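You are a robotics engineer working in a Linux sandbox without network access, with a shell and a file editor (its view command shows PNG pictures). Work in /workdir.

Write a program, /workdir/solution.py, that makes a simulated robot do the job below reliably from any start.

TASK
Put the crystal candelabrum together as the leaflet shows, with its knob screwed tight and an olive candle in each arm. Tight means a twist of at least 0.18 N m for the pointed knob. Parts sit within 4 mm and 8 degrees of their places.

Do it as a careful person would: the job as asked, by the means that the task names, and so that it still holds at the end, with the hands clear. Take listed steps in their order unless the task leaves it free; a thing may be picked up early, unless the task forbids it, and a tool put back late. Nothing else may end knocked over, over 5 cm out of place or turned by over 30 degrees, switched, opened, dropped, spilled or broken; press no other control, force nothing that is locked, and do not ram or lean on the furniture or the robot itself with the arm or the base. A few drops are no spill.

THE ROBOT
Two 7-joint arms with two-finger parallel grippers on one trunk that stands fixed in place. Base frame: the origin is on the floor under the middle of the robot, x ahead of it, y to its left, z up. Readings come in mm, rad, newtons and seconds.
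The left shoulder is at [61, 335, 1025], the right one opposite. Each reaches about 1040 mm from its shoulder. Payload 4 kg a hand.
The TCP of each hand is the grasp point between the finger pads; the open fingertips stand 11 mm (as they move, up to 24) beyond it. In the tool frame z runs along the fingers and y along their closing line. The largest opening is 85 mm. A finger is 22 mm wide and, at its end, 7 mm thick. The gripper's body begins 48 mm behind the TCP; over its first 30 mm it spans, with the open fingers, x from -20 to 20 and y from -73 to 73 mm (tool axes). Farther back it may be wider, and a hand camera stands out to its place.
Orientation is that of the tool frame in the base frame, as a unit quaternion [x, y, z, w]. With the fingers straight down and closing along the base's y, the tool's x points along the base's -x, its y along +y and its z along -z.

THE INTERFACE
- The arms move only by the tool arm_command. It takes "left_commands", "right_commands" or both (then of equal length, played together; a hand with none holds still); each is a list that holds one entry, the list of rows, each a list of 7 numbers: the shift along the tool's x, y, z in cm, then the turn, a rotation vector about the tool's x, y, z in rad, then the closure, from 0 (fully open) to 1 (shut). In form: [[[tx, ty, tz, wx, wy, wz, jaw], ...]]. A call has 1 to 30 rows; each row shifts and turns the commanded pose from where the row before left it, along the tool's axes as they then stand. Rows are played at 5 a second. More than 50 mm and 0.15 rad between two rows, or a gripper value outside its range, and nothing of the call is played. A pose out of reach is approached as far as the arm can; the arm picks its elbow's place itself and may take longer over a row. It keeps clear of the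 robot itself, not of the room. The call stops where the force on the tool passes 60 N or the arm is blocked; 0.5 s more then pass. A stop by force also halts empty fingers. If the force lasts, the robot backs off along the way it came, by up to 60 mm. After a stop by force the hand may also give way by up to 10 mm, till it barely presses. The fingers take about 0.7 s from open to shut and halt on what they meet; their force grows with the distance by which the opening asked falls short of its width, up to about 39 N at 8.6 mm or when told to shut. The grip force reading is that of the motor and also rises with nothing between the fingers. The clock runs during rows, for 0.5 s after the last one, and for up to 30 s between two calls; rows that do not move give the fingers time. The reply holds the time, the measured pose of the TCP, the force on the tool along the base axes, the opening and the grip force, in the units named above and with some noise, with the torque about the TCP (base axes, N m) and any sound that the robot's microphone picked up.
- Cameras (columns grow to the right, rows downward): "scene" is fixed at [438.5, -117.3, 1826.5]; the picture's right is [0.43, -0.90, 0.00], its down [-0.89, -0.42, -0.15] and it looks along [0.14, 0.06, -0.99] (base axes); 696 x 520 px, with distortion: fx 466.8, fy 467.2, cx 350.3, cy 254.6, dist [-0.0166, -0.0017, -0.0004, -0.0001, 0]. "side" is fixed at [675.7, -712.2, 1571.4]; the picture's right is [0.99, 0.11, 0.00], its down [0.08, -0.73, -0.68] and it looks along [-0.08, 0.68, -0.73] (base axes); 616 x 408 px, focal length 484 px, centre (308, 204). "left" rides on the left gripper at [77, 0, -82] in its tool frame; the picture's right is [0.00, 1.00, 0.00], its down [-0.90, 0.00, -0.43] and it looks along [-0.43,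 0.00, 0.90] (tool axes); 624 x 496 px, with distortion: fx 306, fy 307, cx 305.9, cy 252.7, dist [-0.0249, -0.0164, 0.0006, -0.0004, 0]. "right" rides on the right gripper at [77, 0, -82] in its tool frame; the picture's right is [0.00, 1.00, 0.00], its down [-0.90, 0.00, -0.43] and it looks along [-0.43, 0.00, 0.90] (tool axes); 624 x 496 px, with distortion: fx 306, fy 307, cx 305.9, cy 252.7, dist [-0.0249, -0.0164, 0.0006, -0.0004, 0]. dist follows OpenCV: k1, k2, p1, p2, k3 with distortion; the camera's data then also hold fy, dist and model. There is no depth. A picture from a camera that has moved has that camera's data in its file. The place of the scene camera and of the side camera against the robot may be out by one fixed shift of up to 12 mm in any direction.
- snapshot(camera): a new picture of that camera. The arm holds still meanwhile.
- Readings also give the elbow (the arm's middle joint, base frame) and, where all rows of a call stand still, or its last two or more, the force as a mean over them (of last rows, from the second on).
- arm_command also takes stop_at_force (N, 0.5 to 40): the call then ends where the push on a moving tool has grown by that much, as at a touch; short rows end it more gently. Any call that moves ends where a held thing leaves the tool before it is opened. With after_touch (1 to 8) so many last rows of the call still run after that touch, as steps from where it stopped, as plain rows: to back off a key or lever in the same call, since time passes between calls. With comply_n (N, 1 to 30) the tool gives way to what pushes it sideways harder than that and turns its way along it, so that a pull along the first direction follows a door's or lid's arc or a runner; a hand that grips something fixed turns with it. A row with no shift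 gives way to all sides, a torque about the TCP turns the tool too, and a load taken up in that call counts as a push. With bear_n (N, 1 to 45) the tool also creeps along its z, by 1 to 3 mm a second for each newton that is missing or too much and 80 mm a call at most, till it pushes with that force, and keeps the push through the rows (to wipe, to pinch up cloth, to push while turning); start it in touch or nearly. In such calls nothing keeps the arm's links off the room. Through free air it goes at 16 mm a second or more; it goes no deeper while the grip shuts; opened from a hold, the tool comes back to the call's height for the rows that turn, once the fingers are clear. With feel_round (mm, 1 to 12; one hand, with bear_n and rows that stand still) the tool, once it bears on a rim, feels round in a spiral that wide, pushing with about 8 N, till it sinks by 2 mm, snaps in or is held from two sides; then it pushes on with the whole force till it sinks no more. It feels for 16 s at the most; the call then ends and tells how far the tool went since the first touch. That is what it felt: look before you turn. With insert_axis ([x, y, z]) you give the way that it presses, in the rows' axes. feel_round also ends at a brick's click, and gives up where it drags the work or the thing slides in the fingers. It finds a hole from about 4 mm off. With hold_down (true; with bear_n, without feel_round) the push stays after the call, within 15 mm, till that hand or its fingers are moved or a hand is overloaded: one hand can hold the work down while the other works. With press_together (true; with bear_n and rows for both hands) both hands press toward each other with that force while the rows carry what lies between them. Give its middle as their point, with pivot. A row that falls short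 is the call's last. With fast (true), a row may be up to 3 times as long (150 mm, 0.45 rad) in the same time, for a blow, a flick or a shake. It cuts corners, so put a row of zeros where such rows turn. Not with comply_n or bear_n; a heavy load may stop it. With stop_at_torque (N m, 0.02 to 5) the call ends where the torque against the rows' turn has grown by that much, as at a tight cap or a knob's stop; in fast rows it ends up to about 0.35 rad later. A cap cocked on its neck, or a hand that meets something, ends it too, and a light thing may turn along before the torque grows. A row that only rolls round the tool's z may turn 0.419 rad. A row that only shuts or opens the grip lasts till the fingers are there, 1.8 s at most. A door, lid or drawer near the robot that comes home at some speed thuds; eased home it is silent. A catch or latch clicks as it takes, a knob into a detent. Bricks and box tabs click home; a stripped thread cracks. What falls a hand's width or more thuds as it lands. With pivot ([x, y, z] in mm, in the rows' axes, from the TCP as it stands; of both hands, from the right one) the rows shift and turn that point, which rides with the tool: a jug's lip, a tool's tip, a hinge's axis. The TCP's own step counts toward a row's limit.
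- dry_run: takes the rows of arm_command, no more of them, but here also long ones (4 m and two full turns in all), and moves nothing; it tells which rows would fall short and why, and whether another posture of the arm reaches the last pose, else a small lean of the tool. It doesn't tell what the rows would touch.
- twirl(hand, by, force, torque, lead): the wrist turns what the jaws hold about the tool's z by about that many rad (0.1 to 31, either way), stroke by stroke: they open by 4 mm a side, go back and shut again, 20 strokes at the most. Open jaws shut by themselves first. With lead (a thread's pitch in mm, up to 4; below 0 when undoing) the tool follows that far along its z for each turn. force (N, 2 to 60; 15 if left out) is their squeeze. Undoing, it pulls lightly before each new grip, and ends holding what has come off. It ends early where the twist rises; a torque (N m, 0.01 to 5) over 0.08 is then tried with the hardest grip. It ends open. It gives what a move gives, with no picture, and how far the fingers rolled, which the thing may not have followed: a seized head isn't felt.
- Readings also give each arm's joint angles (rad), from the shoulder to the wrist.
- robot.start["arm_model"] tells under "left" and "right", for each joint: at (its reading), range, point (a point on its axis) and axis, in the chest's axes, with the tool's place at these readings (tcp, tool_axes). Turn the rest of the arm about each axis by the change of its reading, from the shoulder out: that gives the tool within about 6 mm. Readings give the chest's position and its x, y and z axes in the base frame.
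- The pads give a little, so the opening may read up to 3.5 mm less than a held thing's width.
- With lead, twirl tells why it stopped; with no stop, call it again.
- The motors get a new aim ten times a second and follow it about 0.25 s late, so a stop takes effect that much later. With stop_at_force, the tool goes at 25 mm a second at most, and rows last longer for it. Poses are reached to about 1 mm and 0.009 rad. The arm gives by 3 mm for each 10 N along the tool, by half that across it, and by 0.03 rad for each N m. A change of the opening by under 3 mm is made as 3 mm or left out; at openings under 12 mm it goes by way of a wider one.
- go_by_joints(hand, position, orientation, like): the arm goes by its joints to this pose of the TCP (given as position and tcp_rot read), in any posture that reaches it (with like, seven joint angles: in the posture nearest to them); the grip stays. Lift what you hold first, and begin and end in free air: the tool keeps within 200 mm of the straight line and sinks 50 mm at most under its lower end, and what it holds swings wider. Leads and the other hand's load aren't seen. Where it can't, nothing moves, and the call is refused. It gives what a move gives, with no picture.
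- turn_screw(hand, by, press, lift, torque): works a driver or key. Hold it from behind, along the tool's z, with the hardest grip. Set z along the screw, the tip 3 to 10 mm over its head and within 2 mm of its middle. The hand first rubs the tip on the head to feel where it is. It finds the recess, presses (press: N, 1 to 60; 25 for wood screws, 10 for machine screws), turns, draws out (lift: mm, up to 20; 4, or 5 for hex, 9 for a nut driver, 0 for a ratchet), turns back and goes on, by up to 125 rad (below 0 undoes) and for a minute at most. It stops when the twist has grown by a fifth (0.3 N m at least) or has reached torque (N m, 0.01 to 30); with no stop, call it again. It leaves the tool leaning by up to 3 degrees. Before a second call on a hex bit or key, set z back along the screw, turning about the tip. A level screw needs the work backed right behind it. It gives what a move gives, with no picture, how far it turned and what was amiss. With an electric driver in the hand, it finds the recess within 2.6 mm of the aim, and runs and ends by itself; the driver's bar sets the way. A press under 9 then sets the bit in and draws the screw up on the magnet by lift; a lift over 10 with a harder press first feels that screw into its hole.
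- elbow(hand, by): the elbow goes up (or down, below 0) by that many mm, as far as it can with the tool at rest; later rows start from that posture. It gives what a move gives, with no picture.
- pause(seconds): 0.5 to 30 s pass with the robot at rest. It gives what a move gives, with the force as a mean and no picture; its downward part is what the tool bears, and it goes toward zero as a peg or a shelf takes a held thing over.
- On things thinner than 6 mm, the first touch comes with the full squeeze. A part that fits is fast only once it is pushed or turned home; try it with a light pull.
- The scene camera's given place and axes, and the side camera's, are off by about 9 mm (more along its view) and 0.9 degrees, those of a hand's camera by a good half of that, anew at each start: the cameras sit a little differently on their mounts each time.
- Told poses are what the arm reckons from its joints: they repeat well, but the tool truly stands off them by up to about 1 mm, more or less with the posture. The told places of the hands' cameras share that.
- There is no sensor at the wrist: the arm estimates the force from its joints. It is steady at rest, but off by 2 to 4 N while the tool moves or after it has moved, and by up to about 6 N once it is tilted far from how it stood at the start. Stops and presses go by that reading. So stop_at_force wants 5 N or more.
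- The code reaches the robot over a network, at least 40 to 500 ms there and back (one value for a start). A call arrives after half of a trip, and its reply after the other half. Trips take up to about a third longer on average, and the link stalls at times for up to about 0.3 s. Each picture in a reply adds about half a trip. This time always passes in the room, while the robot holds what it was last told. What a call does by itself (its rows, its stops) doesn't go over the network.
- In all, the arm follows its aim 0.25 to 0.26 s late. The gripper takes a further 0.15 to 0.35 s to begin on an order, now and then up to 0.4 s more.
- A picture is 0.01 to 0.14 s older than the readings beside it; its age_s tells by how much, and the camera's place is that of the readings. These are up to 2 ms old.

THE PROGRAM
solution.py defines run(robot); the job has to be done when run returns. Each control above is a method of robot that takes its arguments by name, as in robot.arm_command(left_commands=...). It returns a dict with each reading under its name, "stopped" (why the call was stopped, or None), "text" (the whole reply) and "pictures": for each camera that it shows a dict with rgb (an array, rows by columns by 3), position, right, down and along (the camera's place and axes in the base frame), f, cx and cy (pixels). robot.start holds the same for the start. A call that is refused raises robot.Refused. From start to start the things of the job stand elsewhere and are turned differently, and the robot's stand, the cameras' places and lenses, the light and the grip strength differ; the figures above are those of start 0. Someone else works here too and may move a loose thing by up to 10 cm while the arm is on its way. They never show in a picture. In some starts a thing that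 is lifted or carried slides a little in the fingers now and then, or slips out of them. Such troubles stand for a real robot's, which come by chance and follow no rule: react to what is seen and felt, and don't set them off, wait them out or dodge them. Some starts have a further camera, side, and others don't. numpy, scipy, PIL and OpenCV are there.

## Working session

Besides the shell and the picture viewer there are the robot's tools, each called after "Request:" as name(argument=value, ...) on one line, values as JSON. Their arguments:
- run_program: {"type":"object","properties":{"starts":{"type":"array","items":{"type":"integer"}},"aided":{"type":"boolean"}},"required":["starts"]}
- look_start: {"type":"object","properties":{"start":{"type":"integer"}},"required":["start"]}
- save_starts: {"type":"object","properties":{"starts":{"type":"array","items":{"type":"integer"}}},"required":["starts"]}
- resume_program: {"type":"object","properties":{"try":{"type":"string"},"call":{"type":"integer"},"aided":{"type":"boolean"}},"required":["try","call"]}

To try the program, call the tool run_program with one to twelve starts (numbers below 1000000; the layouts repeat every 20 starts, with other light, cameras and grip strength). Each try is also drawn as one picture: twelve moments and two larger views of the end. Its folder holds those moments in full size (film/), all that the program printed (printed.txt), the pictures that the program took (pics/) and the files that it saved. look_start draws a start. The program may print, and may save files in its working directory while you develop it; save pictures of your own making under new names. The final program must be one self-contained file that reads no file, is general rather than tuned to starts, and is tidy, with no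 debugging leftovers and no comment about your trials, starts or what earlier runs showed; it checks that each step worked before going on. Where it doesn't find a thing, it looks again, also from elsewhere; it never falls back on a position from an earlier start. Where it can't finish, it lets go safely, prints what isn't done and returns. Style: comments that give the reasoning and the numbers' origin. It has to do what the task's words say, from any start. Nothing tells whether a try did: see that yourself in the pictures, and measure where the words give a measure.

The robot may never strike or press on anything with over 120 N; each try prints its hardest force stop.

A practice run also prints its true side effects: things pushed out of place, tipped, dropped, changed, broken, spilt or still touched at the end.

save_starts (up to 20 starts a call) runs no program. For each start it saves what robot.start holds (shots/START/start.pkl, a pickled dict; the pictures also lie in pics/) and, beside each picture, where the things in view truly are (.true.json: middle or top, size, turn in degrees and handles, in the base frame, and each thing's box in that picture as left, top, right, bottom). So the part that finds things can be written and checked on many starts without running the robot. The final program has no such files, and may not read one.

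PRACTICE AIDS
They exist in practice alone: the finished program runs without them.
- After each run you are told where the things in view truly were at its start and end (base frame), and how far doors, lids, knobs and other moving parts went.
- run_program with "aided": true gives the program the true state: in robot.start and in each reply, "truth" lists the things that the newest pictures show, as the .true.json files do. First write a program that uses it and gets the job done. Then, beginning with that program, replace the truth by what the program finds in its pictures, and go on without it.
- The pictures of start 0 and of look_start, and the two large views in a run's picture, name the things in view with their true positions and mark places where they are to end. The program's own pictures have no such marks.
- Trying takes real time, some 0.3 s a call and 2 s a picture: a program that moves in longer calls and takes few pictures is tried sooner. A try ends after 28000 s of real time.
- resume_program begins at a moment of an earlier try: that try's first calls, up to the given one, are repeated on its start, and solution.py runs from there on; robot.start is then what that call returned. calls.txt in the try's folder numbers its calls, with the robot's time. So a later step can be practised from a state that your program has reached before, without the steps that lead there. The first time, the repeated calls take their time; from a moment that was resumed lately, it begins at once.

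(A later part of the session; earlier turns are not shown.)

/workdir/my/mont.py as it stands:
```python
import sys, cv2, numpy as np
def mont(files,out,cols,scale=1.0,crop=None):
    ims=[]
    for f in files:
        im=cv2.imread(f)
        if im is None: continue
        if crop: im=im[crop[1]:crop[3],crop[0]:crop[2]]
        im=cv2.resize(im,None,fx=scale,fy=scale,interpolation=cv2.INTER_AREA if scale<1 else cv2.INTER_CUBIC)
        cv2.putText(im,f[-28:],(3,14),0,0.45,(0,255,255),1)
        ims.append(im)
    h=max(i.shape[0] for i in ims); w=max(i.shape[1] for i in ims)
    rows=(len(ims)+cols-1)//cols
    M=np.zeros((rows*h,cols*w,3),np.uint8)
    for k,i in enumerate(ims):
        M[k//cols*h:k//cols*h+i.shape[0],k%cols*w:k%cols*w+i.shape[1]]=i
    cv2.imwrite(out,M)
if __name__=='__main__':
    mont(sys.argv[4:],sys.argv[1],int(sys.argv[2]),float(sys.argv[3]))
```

View /workdir/my/a.png

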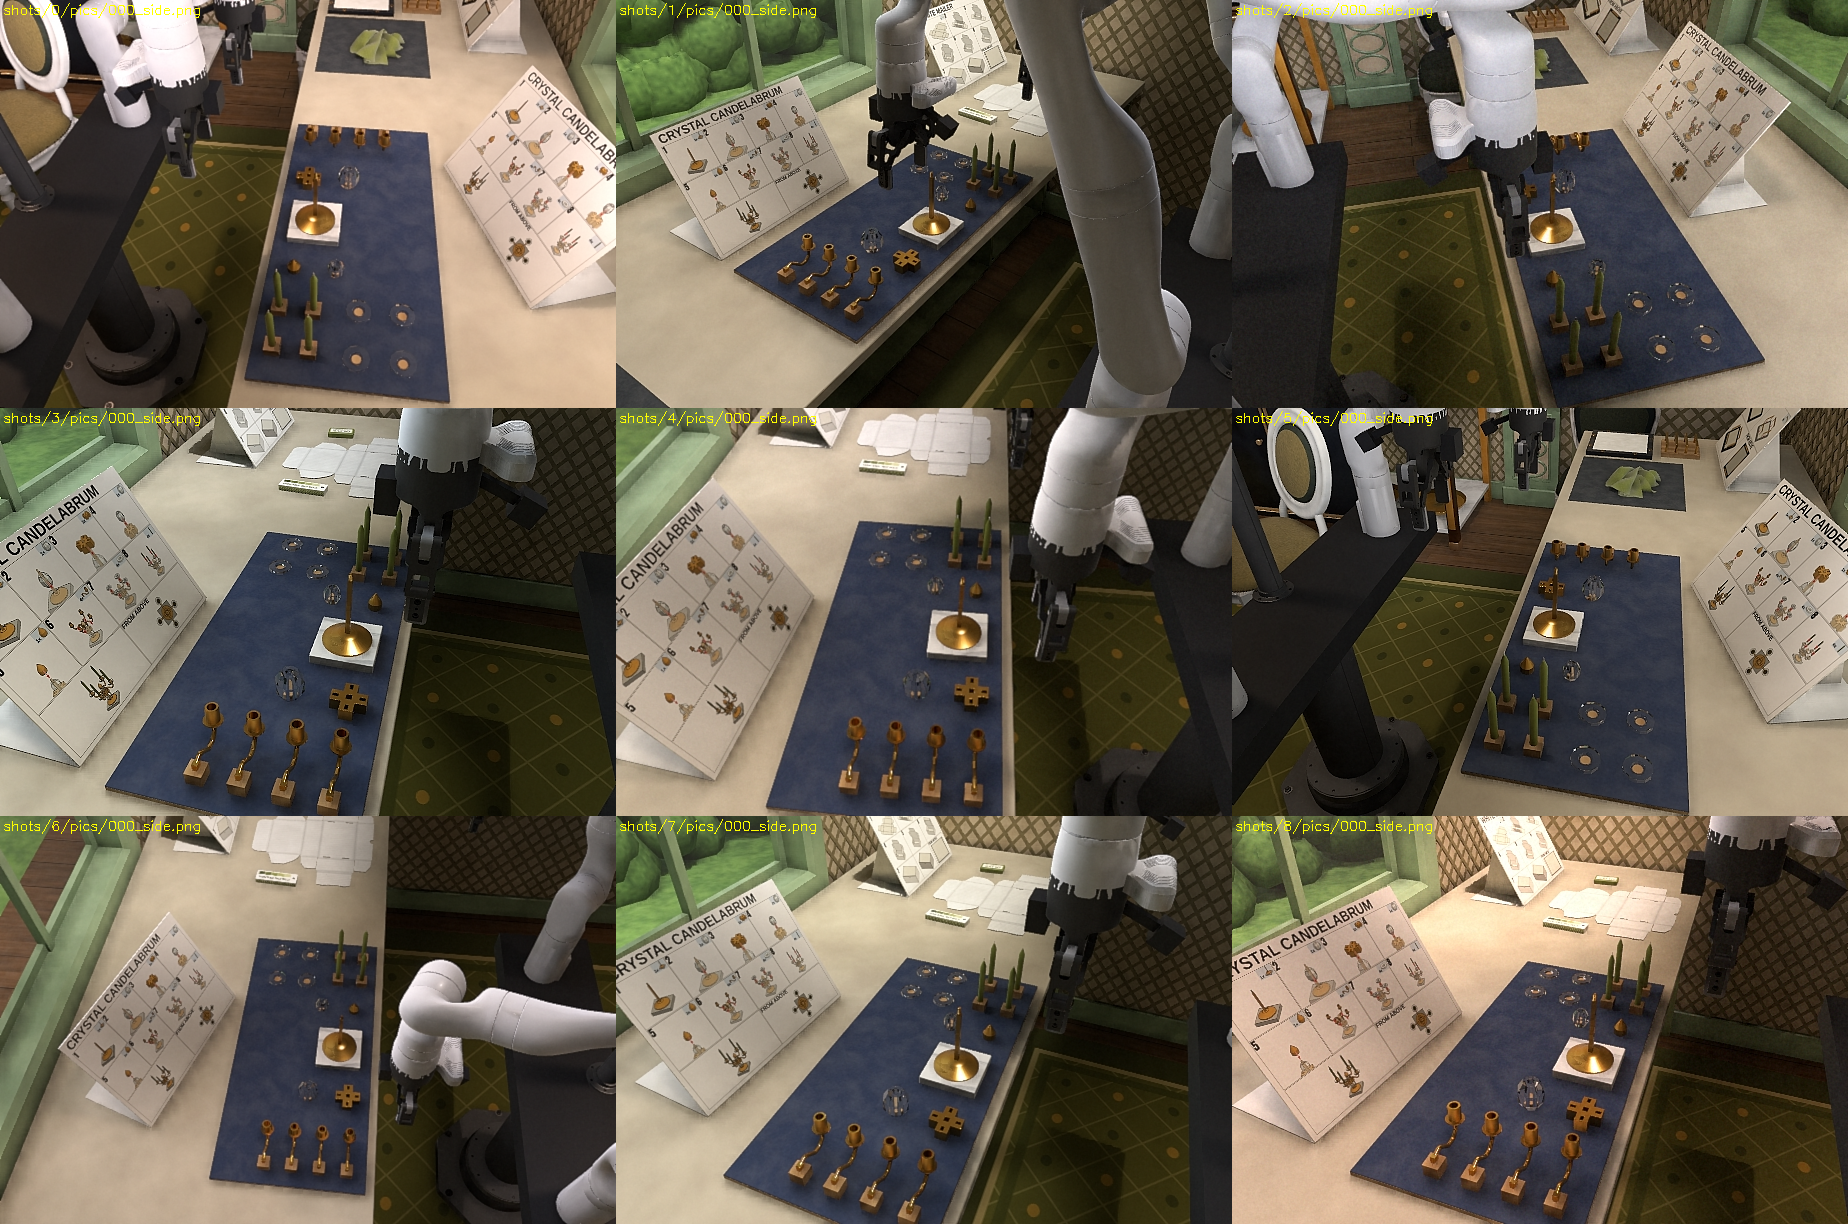

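View /workdir/my/b.png

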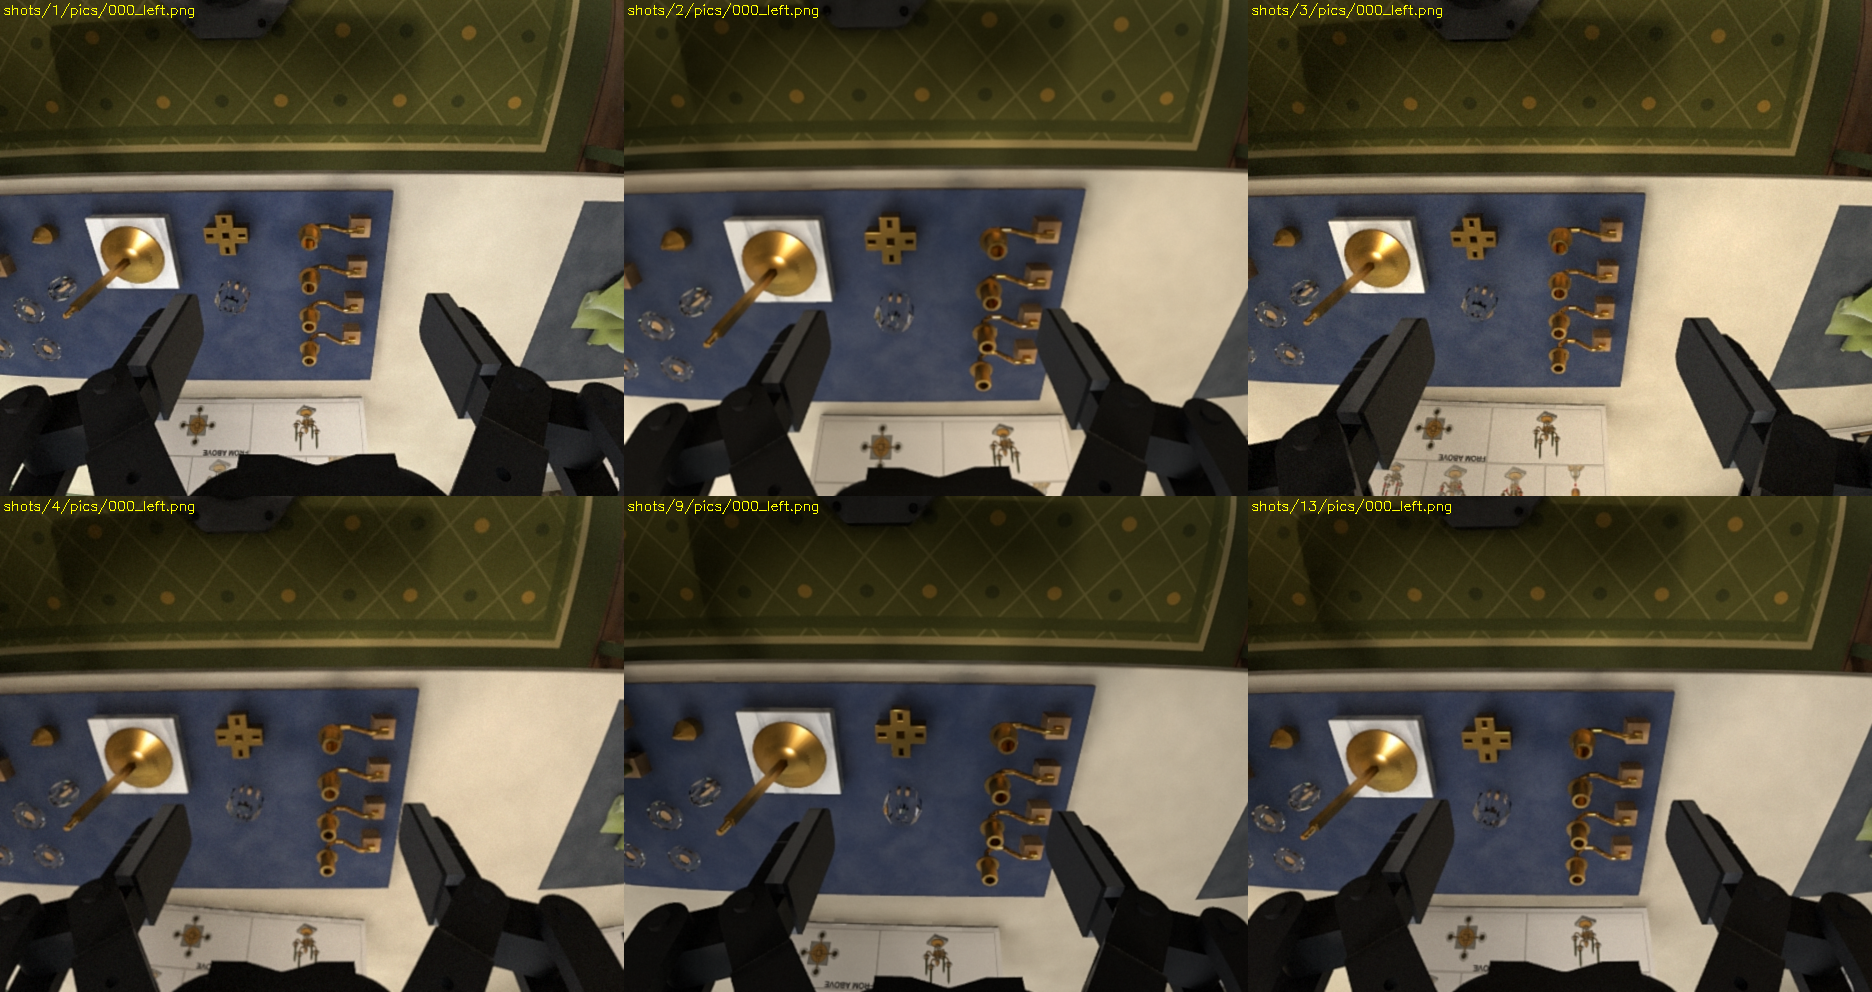

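```bash
cd /workdir; cat > my/geo.py <<'E'
import json, numpy as np, cv2
def load(path):
    c=json.load(open(path.replace('.png','.json')))
    c={k:(np.array(v,float) if isinstance(v,list) else v) for k,v in c.items()}
    c['rgb']=cv2.imread(path)[:,:,::-1].copy()
    return c
def KD(c):
    return np.array([[c['f'],0,c['cx']],[0,c.get('fy',c['f']),c['cy']],[0,0,1.]]), np.array(c.get('dist',[0,0,0,0,0]),float)
def Rm(c): return np.array([c['right'],c['down'],c['along']])
def ray(c,uv):
    K,D=KD(c); p=cv2.undistortPoints(np.array(uv,float).reshape(-1,1,2),K,D).reshape(-1,2)
    d=np.c_[p,np.ones(len(p))]@Rm(c); return d/np.linalg.norm(d,axis=1,keepdims=True)
def onz(c,uv,z):
    d=ray(c,uv); return c['position']+d*((z-c['position'][2])/d[:,2])[:,None]
def proj(c,P):
    K,D=KD(c); q=(np.array(P,float).reshape(-1,3)-c['position'])@Rm(c).T
    return cv2.projectPoints(q,np.zeros(3),np.zeros(3),K,D)[0].reshape(-1,2)
def tri(obs):
    A=np.zeros((3,3));b=np.zeros(3)
    for c,uv in obs:
        d=ray(c,uv)[0];M=np.eye(3)-np.outer(d,d);A+=M;b+=M@c['position']
    return np.linalg.solve(A,b)
E
python3 - <<'E'
import sys; sys.path.insert(0,'my')
from geo import *
c=load('shots/0/pics/000_scene.png')
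print(onz(c,[(303,97),(473,109),(253,88),(521,203),(190,210),(467,336)],742))
print(onz(c,[(340,238)],760))
E
python3 - <<'E'
import pickle,json
for s in range(20):
    st=pickle.load(open(f'shots/{s}/start.pkl','rb'))
    print(s,[(k,round(st['pictures'][k]['f']),st['pictures'][k]['rgb'].shape[:2],round(st['pictures'][k]['cx']),round(st['pictures'][k]['cy']), (st['pictures'][k]['position']-st[k+'_position']).round(1).tolist(),st['pictures'][k]['along'].round(3).tolist()) for k in ('left','right')])
E
```

```text
[[ 894.4881706   228.19043931  742.        ]
 [1046.15628567 -165.60970285  742.        ]
 [ 862.89289114  351.52870416  742.        ]
 [ 875.22315622 -363.16680095  742.        ]
 [ 520.99177655  345.32355556  742.        ]
 [ 531.33201441 -369.46776532  742.        ]]
[[609.98601941  -9.74964364 760.        ]]
0 [('left', 306, (496, 624), 306, 253, [-76.8, 0.8, 81.9], [0.429, 0.001, -0.903]), ('right', 306, (496, 624), 306, 253, [-76.8, 0.4, 81.3], [0.429, 0.0, -0.903])]
1 [('left', 306, (496, 624), 306, 253, [-76.7, 0.1, 81.5], [0.428, 0.002, -0.904]), ('right', 306, (496, 624), 306, 253, [-76.2, 0.7, 81.7], [0.429, -0.0, -0.903])]
2 [('left', 306, (496, 624), 306, 253, [-76.2, -0.8, 82.0], [0.43, -0.001, -0.903]), ('right', 306, (496, 624), 306, 253, [-76.3, -0.3, 81.2], [0.432, -0.002, -0.902])]
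3 [('left', 306, (496, 624), 306, 253, [-77.3, 1.0, 82.0], [0.43, -0.001, -0.903]), ('right', 306, (496, 624), 306, 253, [-77.4, 0.6, 81.5], [0.431, -0.002, -0.903])]
4 [('left', 306, (496, 624), 306, 253, [-77.8, -0.1, 81.8], [0.431, -0.001, -0.903]), ('right', 306, (496, 624), 306, 253, [-77.3, -0.3, 81.7], [0.43, -0.002, -0.903])]
5 [('left', 306, (496, 624), 306, 253, [-76.4, -0.7, 82.2], [0.43, 0.001, -0.903]), ('right', 306, (496, 624), 306, 253, [-76.4, -0.3, 81.3], [0.431, 0.002, -0.902])]
6 [('left', 306, (496, 624), 306, 253, [-75.9, 0.8, 82.1], [0.43, 0.001, -0.903]), ('right', 306, (496, 624), 306, 253, [-76.5, 0.9, 81.3], [0.43, 0.001, -0.903])]
7 [('left', 306, (496, 624), 306, 253, [-77.5, -0.6, 81.9], [0.431, -0.002, -0.902]), ('right', 306, (496, 624), 306, 253, [-77.2, -0.9, 81.4], [0.429, -0.001, -0.903])]
8 [('left', 306, (496, 624), 306, 253, [-75.5, 0.1, 81.8], [0.429, -0.001, -0.903]), ('right', 306, (496, 624), 306, 253, [-75.9, 0.4, 81.7], [0.429, -0.002, -0.903])]
9 [('left', 306, (496, 624), 306, 253, [-78.1, -0.7, 82.1], [0.429, 0.0, -0.903]), ('right', 306, (496, 624), 306, 253, [-77.9, -0.9, 81.4], [0.432, -0.001, -0.902])]
10 [('left', 306, (496, 624), 306, 253, [-79.0, -0.6, 81.7], [0.428, 0.002, -0.904]), ('right', 306, (496, 624), 306, 253, [-77.7, -0.3, 81.5], [0.429, -0.0, -0.904])]
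11 [('left', 306, (496, 624), 306, 253, [-76.6, -1.5, 82.2], [0.43, 0.001, -0.903]), ('right', 306, (496, 624), 306, 253, [-76.1, -0.6, 81.6], [0.43, 0.0, -0.903])]
12 [('left', 306, (496, 624), 306, 253, [-77.0, 1.0, 81.6], [0.43, 0.002, -0.902]), ('right', 306, (496, 624), 306, 253, [-77.3, 0.8, 81.6], [0.43, 0.002, -0.903])]
13 [('left', 306, (496, 624), 306, 253, [-77.1, -1.0, 82.0], [0.429, -0.001, -0.903]), ('right', 306, (496, 624), 306, 253, [-76.7, -1.1, 81.3], [0.431, 0.001, -0.902])]
14 [('left', 306, (496, 624), 306, 253, [-76.3, -0.7, 79.3], [0.43, 0.001, -0.903]), ('right', 306, (496, 624), 306, 253, [-77.4, -1.1, 81.4], [0.433, 0.001, -0.902])]
15 [('left', 306, (496, 624), 306, 253, [-77.2, -1.3, 81.9], [0.43, 0.0, -0.903]), ('right', 306, (496, 624), 306, 253, [-76.9, -0.6, 81.4], [0.431, 0.001, -0.902])]
16 [('left', 306, (496, 624), 306, 253, [-77.2, 1.2, 82.2], [0.43, 0.001, -0.903]), ('right', 306, (496, 624), 306, 253, [-77.5, 0.5, 81.4], [0.43, 0.001, -0.902])]
17 [('left', 306, (496, 624), 306, 253, [-75.5, 0.2, 82.1], [0.431, -0.002, -0.902]), ('right', 306, (496, 624), 306, 253, [-76.1, 0.6, 81.4], [0.432, -0.002, -0.902])]
18 [('left', 306, (496, 624), 306, 253, [-78.0, 0.2, 81.8], [0.431, 0.001, -0.902]), ('right', 306, (496, 624), 306, 253, [-77.4, 0.0, 81.4], [0.431, 0.002, -0.902])]
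19 [('left', 306, (496, 624), 306, 253, [-76.8, 1.1, 82.0], [0.432, -0.0, -0.902]), ('right', 306, (496, 624), 306, 253, [-77.0, 0.8, 81.4], [0.432, 0.0, -0.902])]
```

```bash
cd /workdir; cat > my/base0.py <<'E'
import numpy as np, cv2, pickle
from scipy.spatial.transform import Rotation as Rot
DOWN = np.array([[-1.,0,0],[0,1,0],[0,0,-1]])
def Rz(a): return Rot.from_euler('z',a,degrees=True).as_matrix()
def Ry(a): return Rot.from_euler('y',a,degrees=True).as_matrix()
def Rx(a): return Rot.from_euler('x',a,degrees=True).as_matrix()
class Hand:
    def __init__(s,robot,name):
        s.r=robot; s.n=name; s.read(robot.start); s.jaw=0.
    def read(s,rep):
        s.rep=rep
        s.p=np.array(rep[s.n+'_position'],float); s.R=Rot.from_quat(rep[s.n+'_tcp_rot']).as_matrix()
    def rows(s,p,R,step=40.,turn=0.14,jaw=None):
        if jaw is not None: s.jaw=jaw
        p=np.array(p,float); w=Rot.from_matrix(s.R.T@R).as_rotvec()
        n=max(1,int(np.ceil(max(np.linalg.norm(p-s.p)/step,np.linalg.norm(w)/turn))))
        out=[]
        for i in range(n):
            Ri=s.R@Rot.from_rotvec(w*i/n).as_matrix()
            out.append([*(Ri.T@(p-s.p)/n/10),*(w/n),s.jaw])
        return [[float(v) for v in r] for r in out]
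    def send(s,rows,**kw):
        for i in range(0,len(rows),30):
            rep=s.r.arm_command(**{s.n+'_commands':[rows[i:i+30]]},**kw); s.read(rep)
            if rep['stopped']: print('stopped',rep['stopped']); break
        return rep
    def go(s,p,R=None,step=40.,jaw=None,**kw):
        R=s.R if R is None else R
        rep=s.send(s.rows(p,R,step,jaw=jaw),**kw)
        print(s.n,'go',np.round(p,1),'->',s.p,'err',np.round(s.p-p,1),np.round(np.degrees(Rot.from_matrix(s.R@R.T).as_rotvec()),2),'t',rep['time'],list(rep.get('pictures',{})))
        return rep
    def snap(s):
        rep=s.r.snapshot(camera=s.n); s.read(rep); return rep['pictures'][s.n]
E
cat my/base0.py > solution.py; cat >> solution.py <<'E'
def run(robot):
    L=Hand(robot,'left'); R=Hand(robot,'right')
    r=L.go([600,200,1080],DOWN); print(r['text'])
    L.go([780,80,1030],Ry(-25)@DOWN); L.snap()
    L.go([850,150,1000],Ry(-25)@DOWN); L.snap()
    L.go([880,30,1000],Ry(-25)@DOWN); L.snap()
    L.go([900,-60,1000],Ry(-25)@DOWN); L.snap()
    L.go([850,150,910],Ry(-25)@DOWN); L.snap()
    L.go([880,0,910],Ry(-25)@DOWN); L.snap()
    L.go([700,125,950],DOWN)
    L.go([670,125,830],DOWN); L.snap()
    L.go([575,125,810],DOWN); L.snap()
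    L.go([575,125,900],DOWN)
    L.go([565,266,860],DOWN); L.snap()
    L.go([500,266,830],Ry(-40)@DOWN); L.snap()
    L.go([500,266,1000],Ry(-40)@DOWN)
    L.go([530,0,1000],Ry(-40)@DOWN); L.snap()
    L.go([530,0,900],Ry(-40)@DOWN); L.snap()
    L.go([520,0,830],Ry(-40)@DOWN); L.snap()
    L.go([500,0,1050],Ry(-40)@DOWN)
    L.go([450,250,1050],DOWN)
    R.go([575,-135,1000],DOWN); R.snap()
    R.go([500,-135,830],Ry(-40)@DOWN); R.snap()
    R.go([500,-135,1000],Ry(-40)@DOWN)
    R.go([590,-270,920],DOWN); R.snap()
    R.go([740,-260,920],DOWN)
    R.go([792,-220,800],DOWN); R.snap()
    R.go([740,-260,950],DOWN)
E
```

```text
(no output)
```

Request:
run_program(starts=[0], aided=true)

```text
start 0: the program crashed; ended at 4 s after 3 calls; force stops 0; side effects: none; picture: runs/003_start0/film.png
truly, at the start (base frame, mm): large crystal bead middle [670.0, 125.0, 771.0], turned -90.0 degrees; small crystal bead middle [660.0, -135.0, 763.0], turned -90.0 degrees; slotted hub middle [575.0, 125.0, 756.0], turned -90.0 degrees; candle arm middle [751.0, 266.0, 781.0], turned -90.0 degrees; candle arm middle [689.0, 266.0, 781.0], turned -90.0 degrees; candle arm middle [627.0, 266.0, 781.0], turned -90.0 degrees; candle arm middle [565.0, 266.0, 781.0], turned -90.0 degrees; crystal drip ring middle [710.0, -220.0, 750.0], turned -90.0 degrees; crystal drip ring middle [710.0, -315.0, 750.0], turned -90.0 degrees; crystal drip ring middle [792.0, -220.0, 750.0], turned -90.0 degrees; crystal drip ring middle [792.0, -315.0, 750.0], turned -90.0 degrees; olive candle middle [560.0, -230.0, 807.0], turned -90.0 degrees; olive candle middle [560.0, -310.0, 807.0], turned -90.0 degrees; olive candle middle [625.0, -230.0, 807.0], turned -90.0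 degrees; olive candle middle [625.0, -310.0, 807.0], turned -90.0 degrees; pointed knob middle [575.0, -135.0, 763.0], turned -90.0 degrees
truly, at the end (base frame, mm): large crystal bead middle [670.0, 125.0, 771.0], turned -90.0 degrees; small crystal bead middle [660.0, -135.0, 763.0], turned -90.0 degrees; slotted hub middle [575.0, 125.0, 756.0], turned -90.0 degrees; candle arm middle [751.0, 266.0, 781.0], turned -90.0 degrees; candle arm middle [689.0, 266.0, 781.0], turned -90.0 degrees; candle arm middle [627.0, 266.0, 781.0], turned -90.0 degrees; candle arm middle [565.0, 266.0, 781.0], turned -90.0 degrees; crystal drip ring middle [710.0, -220.0, 750.0], turned -90.0 degrees; crystal drip ring middle [710.0, -315.0, 750.0], turned -90.0 degrees; crystal drip ring middle [792.0, -220.0, 750.0], turned -90.0 degrees; crystal drip ring middle [792.0, -315.0, 750.0], turned -90.0 degrees; olive candle middle [560.0, -230.0, 807.0], turned -90.0 degrees; olive candle middle [560.0, -310.0, 807.0], turned -90.0 degrees; olive candle middle [625.0, -230.0, 807.0], turned -90.0 degrees; olive candle middle [625.0, -310.0, 807.0], turned -90.0 degrees; pointed knob middle [575.0, -135.0, 763.0], turned -90.0 degrees
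left go [ 600  200 1080] -> [ 600.5  201.  1079.5] err [ 0.5  1.  -0.5] [-0.11  0.23  0.  ] t 1.6 []
time: 1.6
left_position: [600.5, 201.0, 1079.5]
left_tcp_rot: [0.0, 1.0, -0.001, -0.002]
left_force: [-0.6, 0.7, 0.3]
left_wrist_torque: [-0.14, -0.06, 0.03]
left_finger_gap: 85.3
left_gripper_force: 0.1
left_joint angles: [0.054, 0.649, -0.419, 0.878, 0.248, 1.656, 2.766]
left_elbow: [312.1, 321.9, 1361.0]
right_position: [432.0, -156.3, 1067.8]
right_tcp_rot: [0.0, 1.0, 0.0, 0.0]
right_force: [0.5, 0.4, -0.6]
right_wrist_torque: [-0.06, 0.08, -0.02]
right_finger_gap: 85.3
right_gripper_force: 0.0
right_joint angles: [-0.113, 0.33, -0.764, 1.487, 0.23, 1.415, 2.482]
right_elbow: [191.0, -352.0, 1424.0]
left joints allow a turn about the tool's z of: [0.349, -6.283]
chest position: [-0.1, -0.0, 1024.9]
chest axes: [[1.0, 0.0, 0.0], [0.0, 1.0, 0.0], [0.0, 0.0, 1.0]]
left go [ 780   80 1030] -> [ 779.6   78.9 1030.1] err [-0.4 -1.1  0.1] [0.31 0.18 0.19] t 3.4 []
Traceback (most recent call last):
  File "solution.py", line 37, in run
    L.go([780,80,1030],Ry(-25)@DOWN); L.snap()
                                      ~~~~~~^^
  File "solution.py", line 33, in snap
    rep=s.r.snapshot(camera=s.n); s.read(rep); return rep['pictures'][s.n]
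                                  ~~~~~~^^^^^
  File "solution.py", line 12, in read
    s.p=np.array(rep[s.n+'_position'],float); s.R=Rot.from_quat(rep[s.n+'_tcp_rot']).as_matrix()
                 ~~~^^^^^^^^^^^^^^^^^
KeyError: 'left_position'
```

```bash
cd /workdir; sed -i "s/rep=s.r.snapshot(camera=s.n); s.read(rep); return/rep=s.r.snapshot(camera=s.n); return/" my/base0.py solution.py; sed -i 's/^    L.go(\[780,80,1030\],Ry(-25)@DOWN); L.snap()/    L.go([780,80,1030],Ry(-25)@DOWN); q=robot.snapshot(camera="left"); print({k:v for k,v in q.items() if k!="pictures"})/' solution.py
```

```text
(no output)
```

Request:
run_program(starts=[0])

```text
start 0: the program ran to its end; ended at 47 s after 43 calls; force stops 0; side effects: none; picture: runs/004_start0/film.png
truly, at the start (base frame, mm): large crystal bead middle [670.0, 125.0, 771.0], turned -90.0 degrees; small crystal bead middle [660.0, -135.0, 763.0], turned -90.0 degrees; slotted hub middle [575.0, 125.0, 756.0], turned -90.0 degrees; candle arm middle [751.0, 266.0, 781.0], turned -90.0 degrees; candle arm middle [689.0, 266.0, 781.0], turned -90.0 degrees; candle arm middle [627.0, 266.0, 781.0], turned -90.0 degrees; candle arm middle [565.0, 266.0, 781.0], turned -90.0 degrees; crystal drip ring middle [710.0, -220.0, 750.0], turned -90.0 degrees; crystal drip ring middle [710.0, -315.0, 750.0], turned -90.0 degrees; crystal drip ring middle [792.0, -220.0, 750.0], turned -90.0 degrees; crystal drip ring middle [792.0, -315.0, 750.0], turned -90.0 degrees; olive candle middle [560.0, -230.0, 807.0], turned -90.0 degrees; olive candle middle [560.0, -310.0, 807.0], turned -90.0 degrees; olive candle middle [625.0, -230.0, 807.0], turned -90.0 degrees; olive candle middle [625.0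, -310.0, 807.0], turned -90.0 degrees; pointed knob middle [575.0, -135.0, 763.0], turned -90.0 degrees
truly, at the end (base frame, mm): large crystal bead middle [670.0, 125.0, 771.0], turned -90.0 degrees; small crystal bead middle [660.0, -135.0, 763.0], turned -90.0 degrees; slotted hub middle [575.0, 125.0, 756.0], turned -90.0 degrees; candle arm middle [751.0, 266.0, 781.0], turned -90.0 degrees; candle arm middle [689.0, 266.0, 781.0], turned -90.0 degrees; candle arm middle [627.0, 266.0, 781.0], turned -90.0 degrees; candle arm middle [565.0, 266.0, 781.0], turned -90.0 degrees; crystal drip ring middle [710.0, -220.0, 750.0], turned -90.0 degrees; crystal drip ring middle [710.0, -315.0, 750.0], turned -90.0 degrees; crystal drip ring middle [792.0, -220.0, 750.0], turned -90.0 degrees; crystal drip ring middle [792.0, -315.0, 750.0], turned -90.0 degrees; olive candle middle [560.0, -230.0, 807.0], turned -90.0 degrees; olive candle middle [560.0, -310.0, 807.0], turned -90.0 degrees; olive candle middle [625.0, -230.0, 807.0], turned -90.0 degrees; olive candle middle [625.0, -310.0, 807.0], turned -90.0 degrees; pointed knob middle [575.0, -135.0, 763.0], turned -90.0 degrees
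0.1] err [-0.4 -1.1  0.1] [0.31 0.18 0.19] t 3.4 []
{'stopped': None, 'text': 'taken', 'taken': ''}
left go [ 850  150 1000] -> [ 850.8  149.6 1001.2] err [ 0.8 -0.4  1.2] [-0.31 -0.54 -0.19] t 4.8 []
left go [ 880   30 1000] -> [ 854.   130.3 1000.4] err [-26.  100.3   0.4] [-0.11 -0.65 -0.02] t 6.0 []
left go [ 900  -60 1000] -> [853.9 121.6 999.5] err [-46.1 181.6  -0.5] [-0.31 -0.88 -0.19] t 7.7 []
left go [850 150 910] -> [850.8 149.7 910.5] err [ 0.8 -0.3  0.5] [ 0.14 -0.29 -0.09] t 9.4 []
left go [880   0 910] -> [863.   75.3 908.9] err [-17.   75.3  -1.1] [-0.36 -0.41  0.04] t 11.6 []
left go [700 125 950] -> [700.  126.1 951.5] err [0.  1.1 1.5] [ 0.   -0.34  0.  ] t 13.6 []
left go [670 125 830] -> [669.9 125.5 829.4] err [-0.1  0.5 -0.6] [0.23 0.   0.  ] t 15.1 []
left go [575 125 810] -> [573.9 123.9 810.1] err [-1.1 -1.1  0.1] [0.11 0.34 0.  ] t 16.4 []
left go [575 125 900] -> [575.4 125.7 900.6] err [0.4 0.7 0.6] [-0.34  0.11  0.  ] t 18.0 []
left go [565 266 860] -> [565.2 266.1 859.8] err [ 0.2  0.1 -0.2] [ 0.11 -0.11 -0.11] t 19.4 []
left go [500 266 830] -> [500.1 266.2 830.8] err [0.1 0.2 0.8] [-0.04  0.01  0.11] t 22.1 []
left go [ 500  266 1000] -> [499.5 265.6 999.1] err [-0.5 -0.4 -0.9] [-0.04  0.23  0.11] t 24.1 []
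left go [ 530    0 1000] -> [ 5.299e+02 -2.000e-01  9.992e+02] err [-0.1 -0.2 -0.8] [0.22 0.01 0.08] t 26.1 []
left go [530   0 900] -> [ 5.305e+02 -3.000e-01  9.004e+02] err [ 0.5 -0.3  0.4] [ 0.15 -0.13 -0.07] t 27.6 []
left go [520   0 830] -> [5.198e+02 1.000e-01 8.298e+02] err [-0.2  0.1 -0.2] [ 0.04 -0.13 -0.11] t 28.9 []
left go [ 500    0 1050] -> [ 500.3    1.6 1050.3] err [0.3 1.6 0.3] [-0.25  0.12  0.03] t 31.0 []
left go [ 450  250 1050] -> [ 450.8  250.1 1049.2] err [ 0.8  0.1 -0.8] [-0.11  0.11 -0.23] t 33.2 []
right go [ 575 -135 1000] -> [ 575.8 -134.8 1000. ] err [0.8 0.2 0. ] [0.   0.34 0.  ] t 34.6 []
right go [ 500 -135  830] -> [ 500.1 -135.   829.7] err [ 0.1  0.  -0.3] [ 0.11 -0.35  0.04] t 38.0 []
right go [ 500 -135 1000] -> [ 500.1 -134.7 1000.1] err [0.1 0.3 0.1] [-0.11 -0.13 -0.04] t 40.0 []
right go [ 590 -270  920] -> [ 590.  -269.5  919.8] err [ 0.   0.5 -0.2] [0.34 0.23 0.34] t 41.9 []
right go [ 740 -260  920] -> [ 739.8 -261.   919.3] err [-0.2 -1.  -0.7] [-0.23  0.23 -0.34] t 43.8 []
right go [ 792 -220  800] -> [ 782.4 -227.7  819.9] err [-9.6 -7.7 19.9] [-0.34 -0.46  0.23] t 45.3 []
right go [ 740 -260  950] -> [ 739.7 -260.7  950.3] err [-0.3 -0.7  0.3] [ 0.34 -0.46 -0.46] t 46.9 []
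```

```bash
cd /workdir; ls runs/004_start0 runs/004_start0/pics; cat runs/004_start0/calls.txt | head -20
```

```text
runs/004_start0:
calls.txt
film
film.png
pics
printed.txt
solution.py

runs/004_start0/pics:
000_left.json
000_left.png
000_right.json
000_right.png
000_scene.json
000_scene.png
000_side.json
000_side.png
003_left.json
003_left.png
005_left.json
005_left.png
008_left.json
008_left.png
010_left.json
010_left.png
012_left.json
012_left.png
015_left.json
015_left.png
018_left.json
018_left.png
020_left.json
020_left.png
024_left.json
024_left.png
026_left.json
026_left.png
030_left.json
030_left.png
032_left.json
032_left.png
034_left.json
034_left.png
039_right.json
039_right.png
042_right.json
042_right.png
045_right.json
045_right.png
049_right.json
049_right.png
1 1.6 s arm_command
2 3.4 s arm_command
3 3.5 s snapshot
4 4.8 s arm_command
5 4.9 s snapshot
6 6.0 s arm_command
7 6.2 s snapshot
8 7.7 s arm_command
9 7.8 s snapshot
10 9.4 s arm_command
11 9.5 s snapshot
12 11.6 s arm_command
13 11.7 s snapshot
14 13.6 s arm_command
15 15.1 s arm_command
16 15.2 s snapshot
17 16.4 s arm_command
18 16.6 s snapshot
19 18.0 s arm_command
20 19.4 s arm_command
```

```bash
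cd /workdir; P=runs/004_start0/pics; python3 - <<'E'
import cv2,numpy as np
P='runs/004_start0/pics/'
ims=[cv2.resize(cv2.imread(P+f'{n:03d}_left.png')[::-1,::-1],None,fx=1.5,fy=1.5,interpolation=cv2.INTER_CUBIC) for n in (3,5,12,15)]
cv2.imwrite('my/a.png',np.vstack([np.hstack(ims[:2]),np.hstack(ims[2:])]))
E
python3 my/mont.py my/b.png 3 1 $P/0{18,20,24,26,30,32,34}_left.png $P/0{39,42,45,49}_right.png
```

```text
(no output)
```

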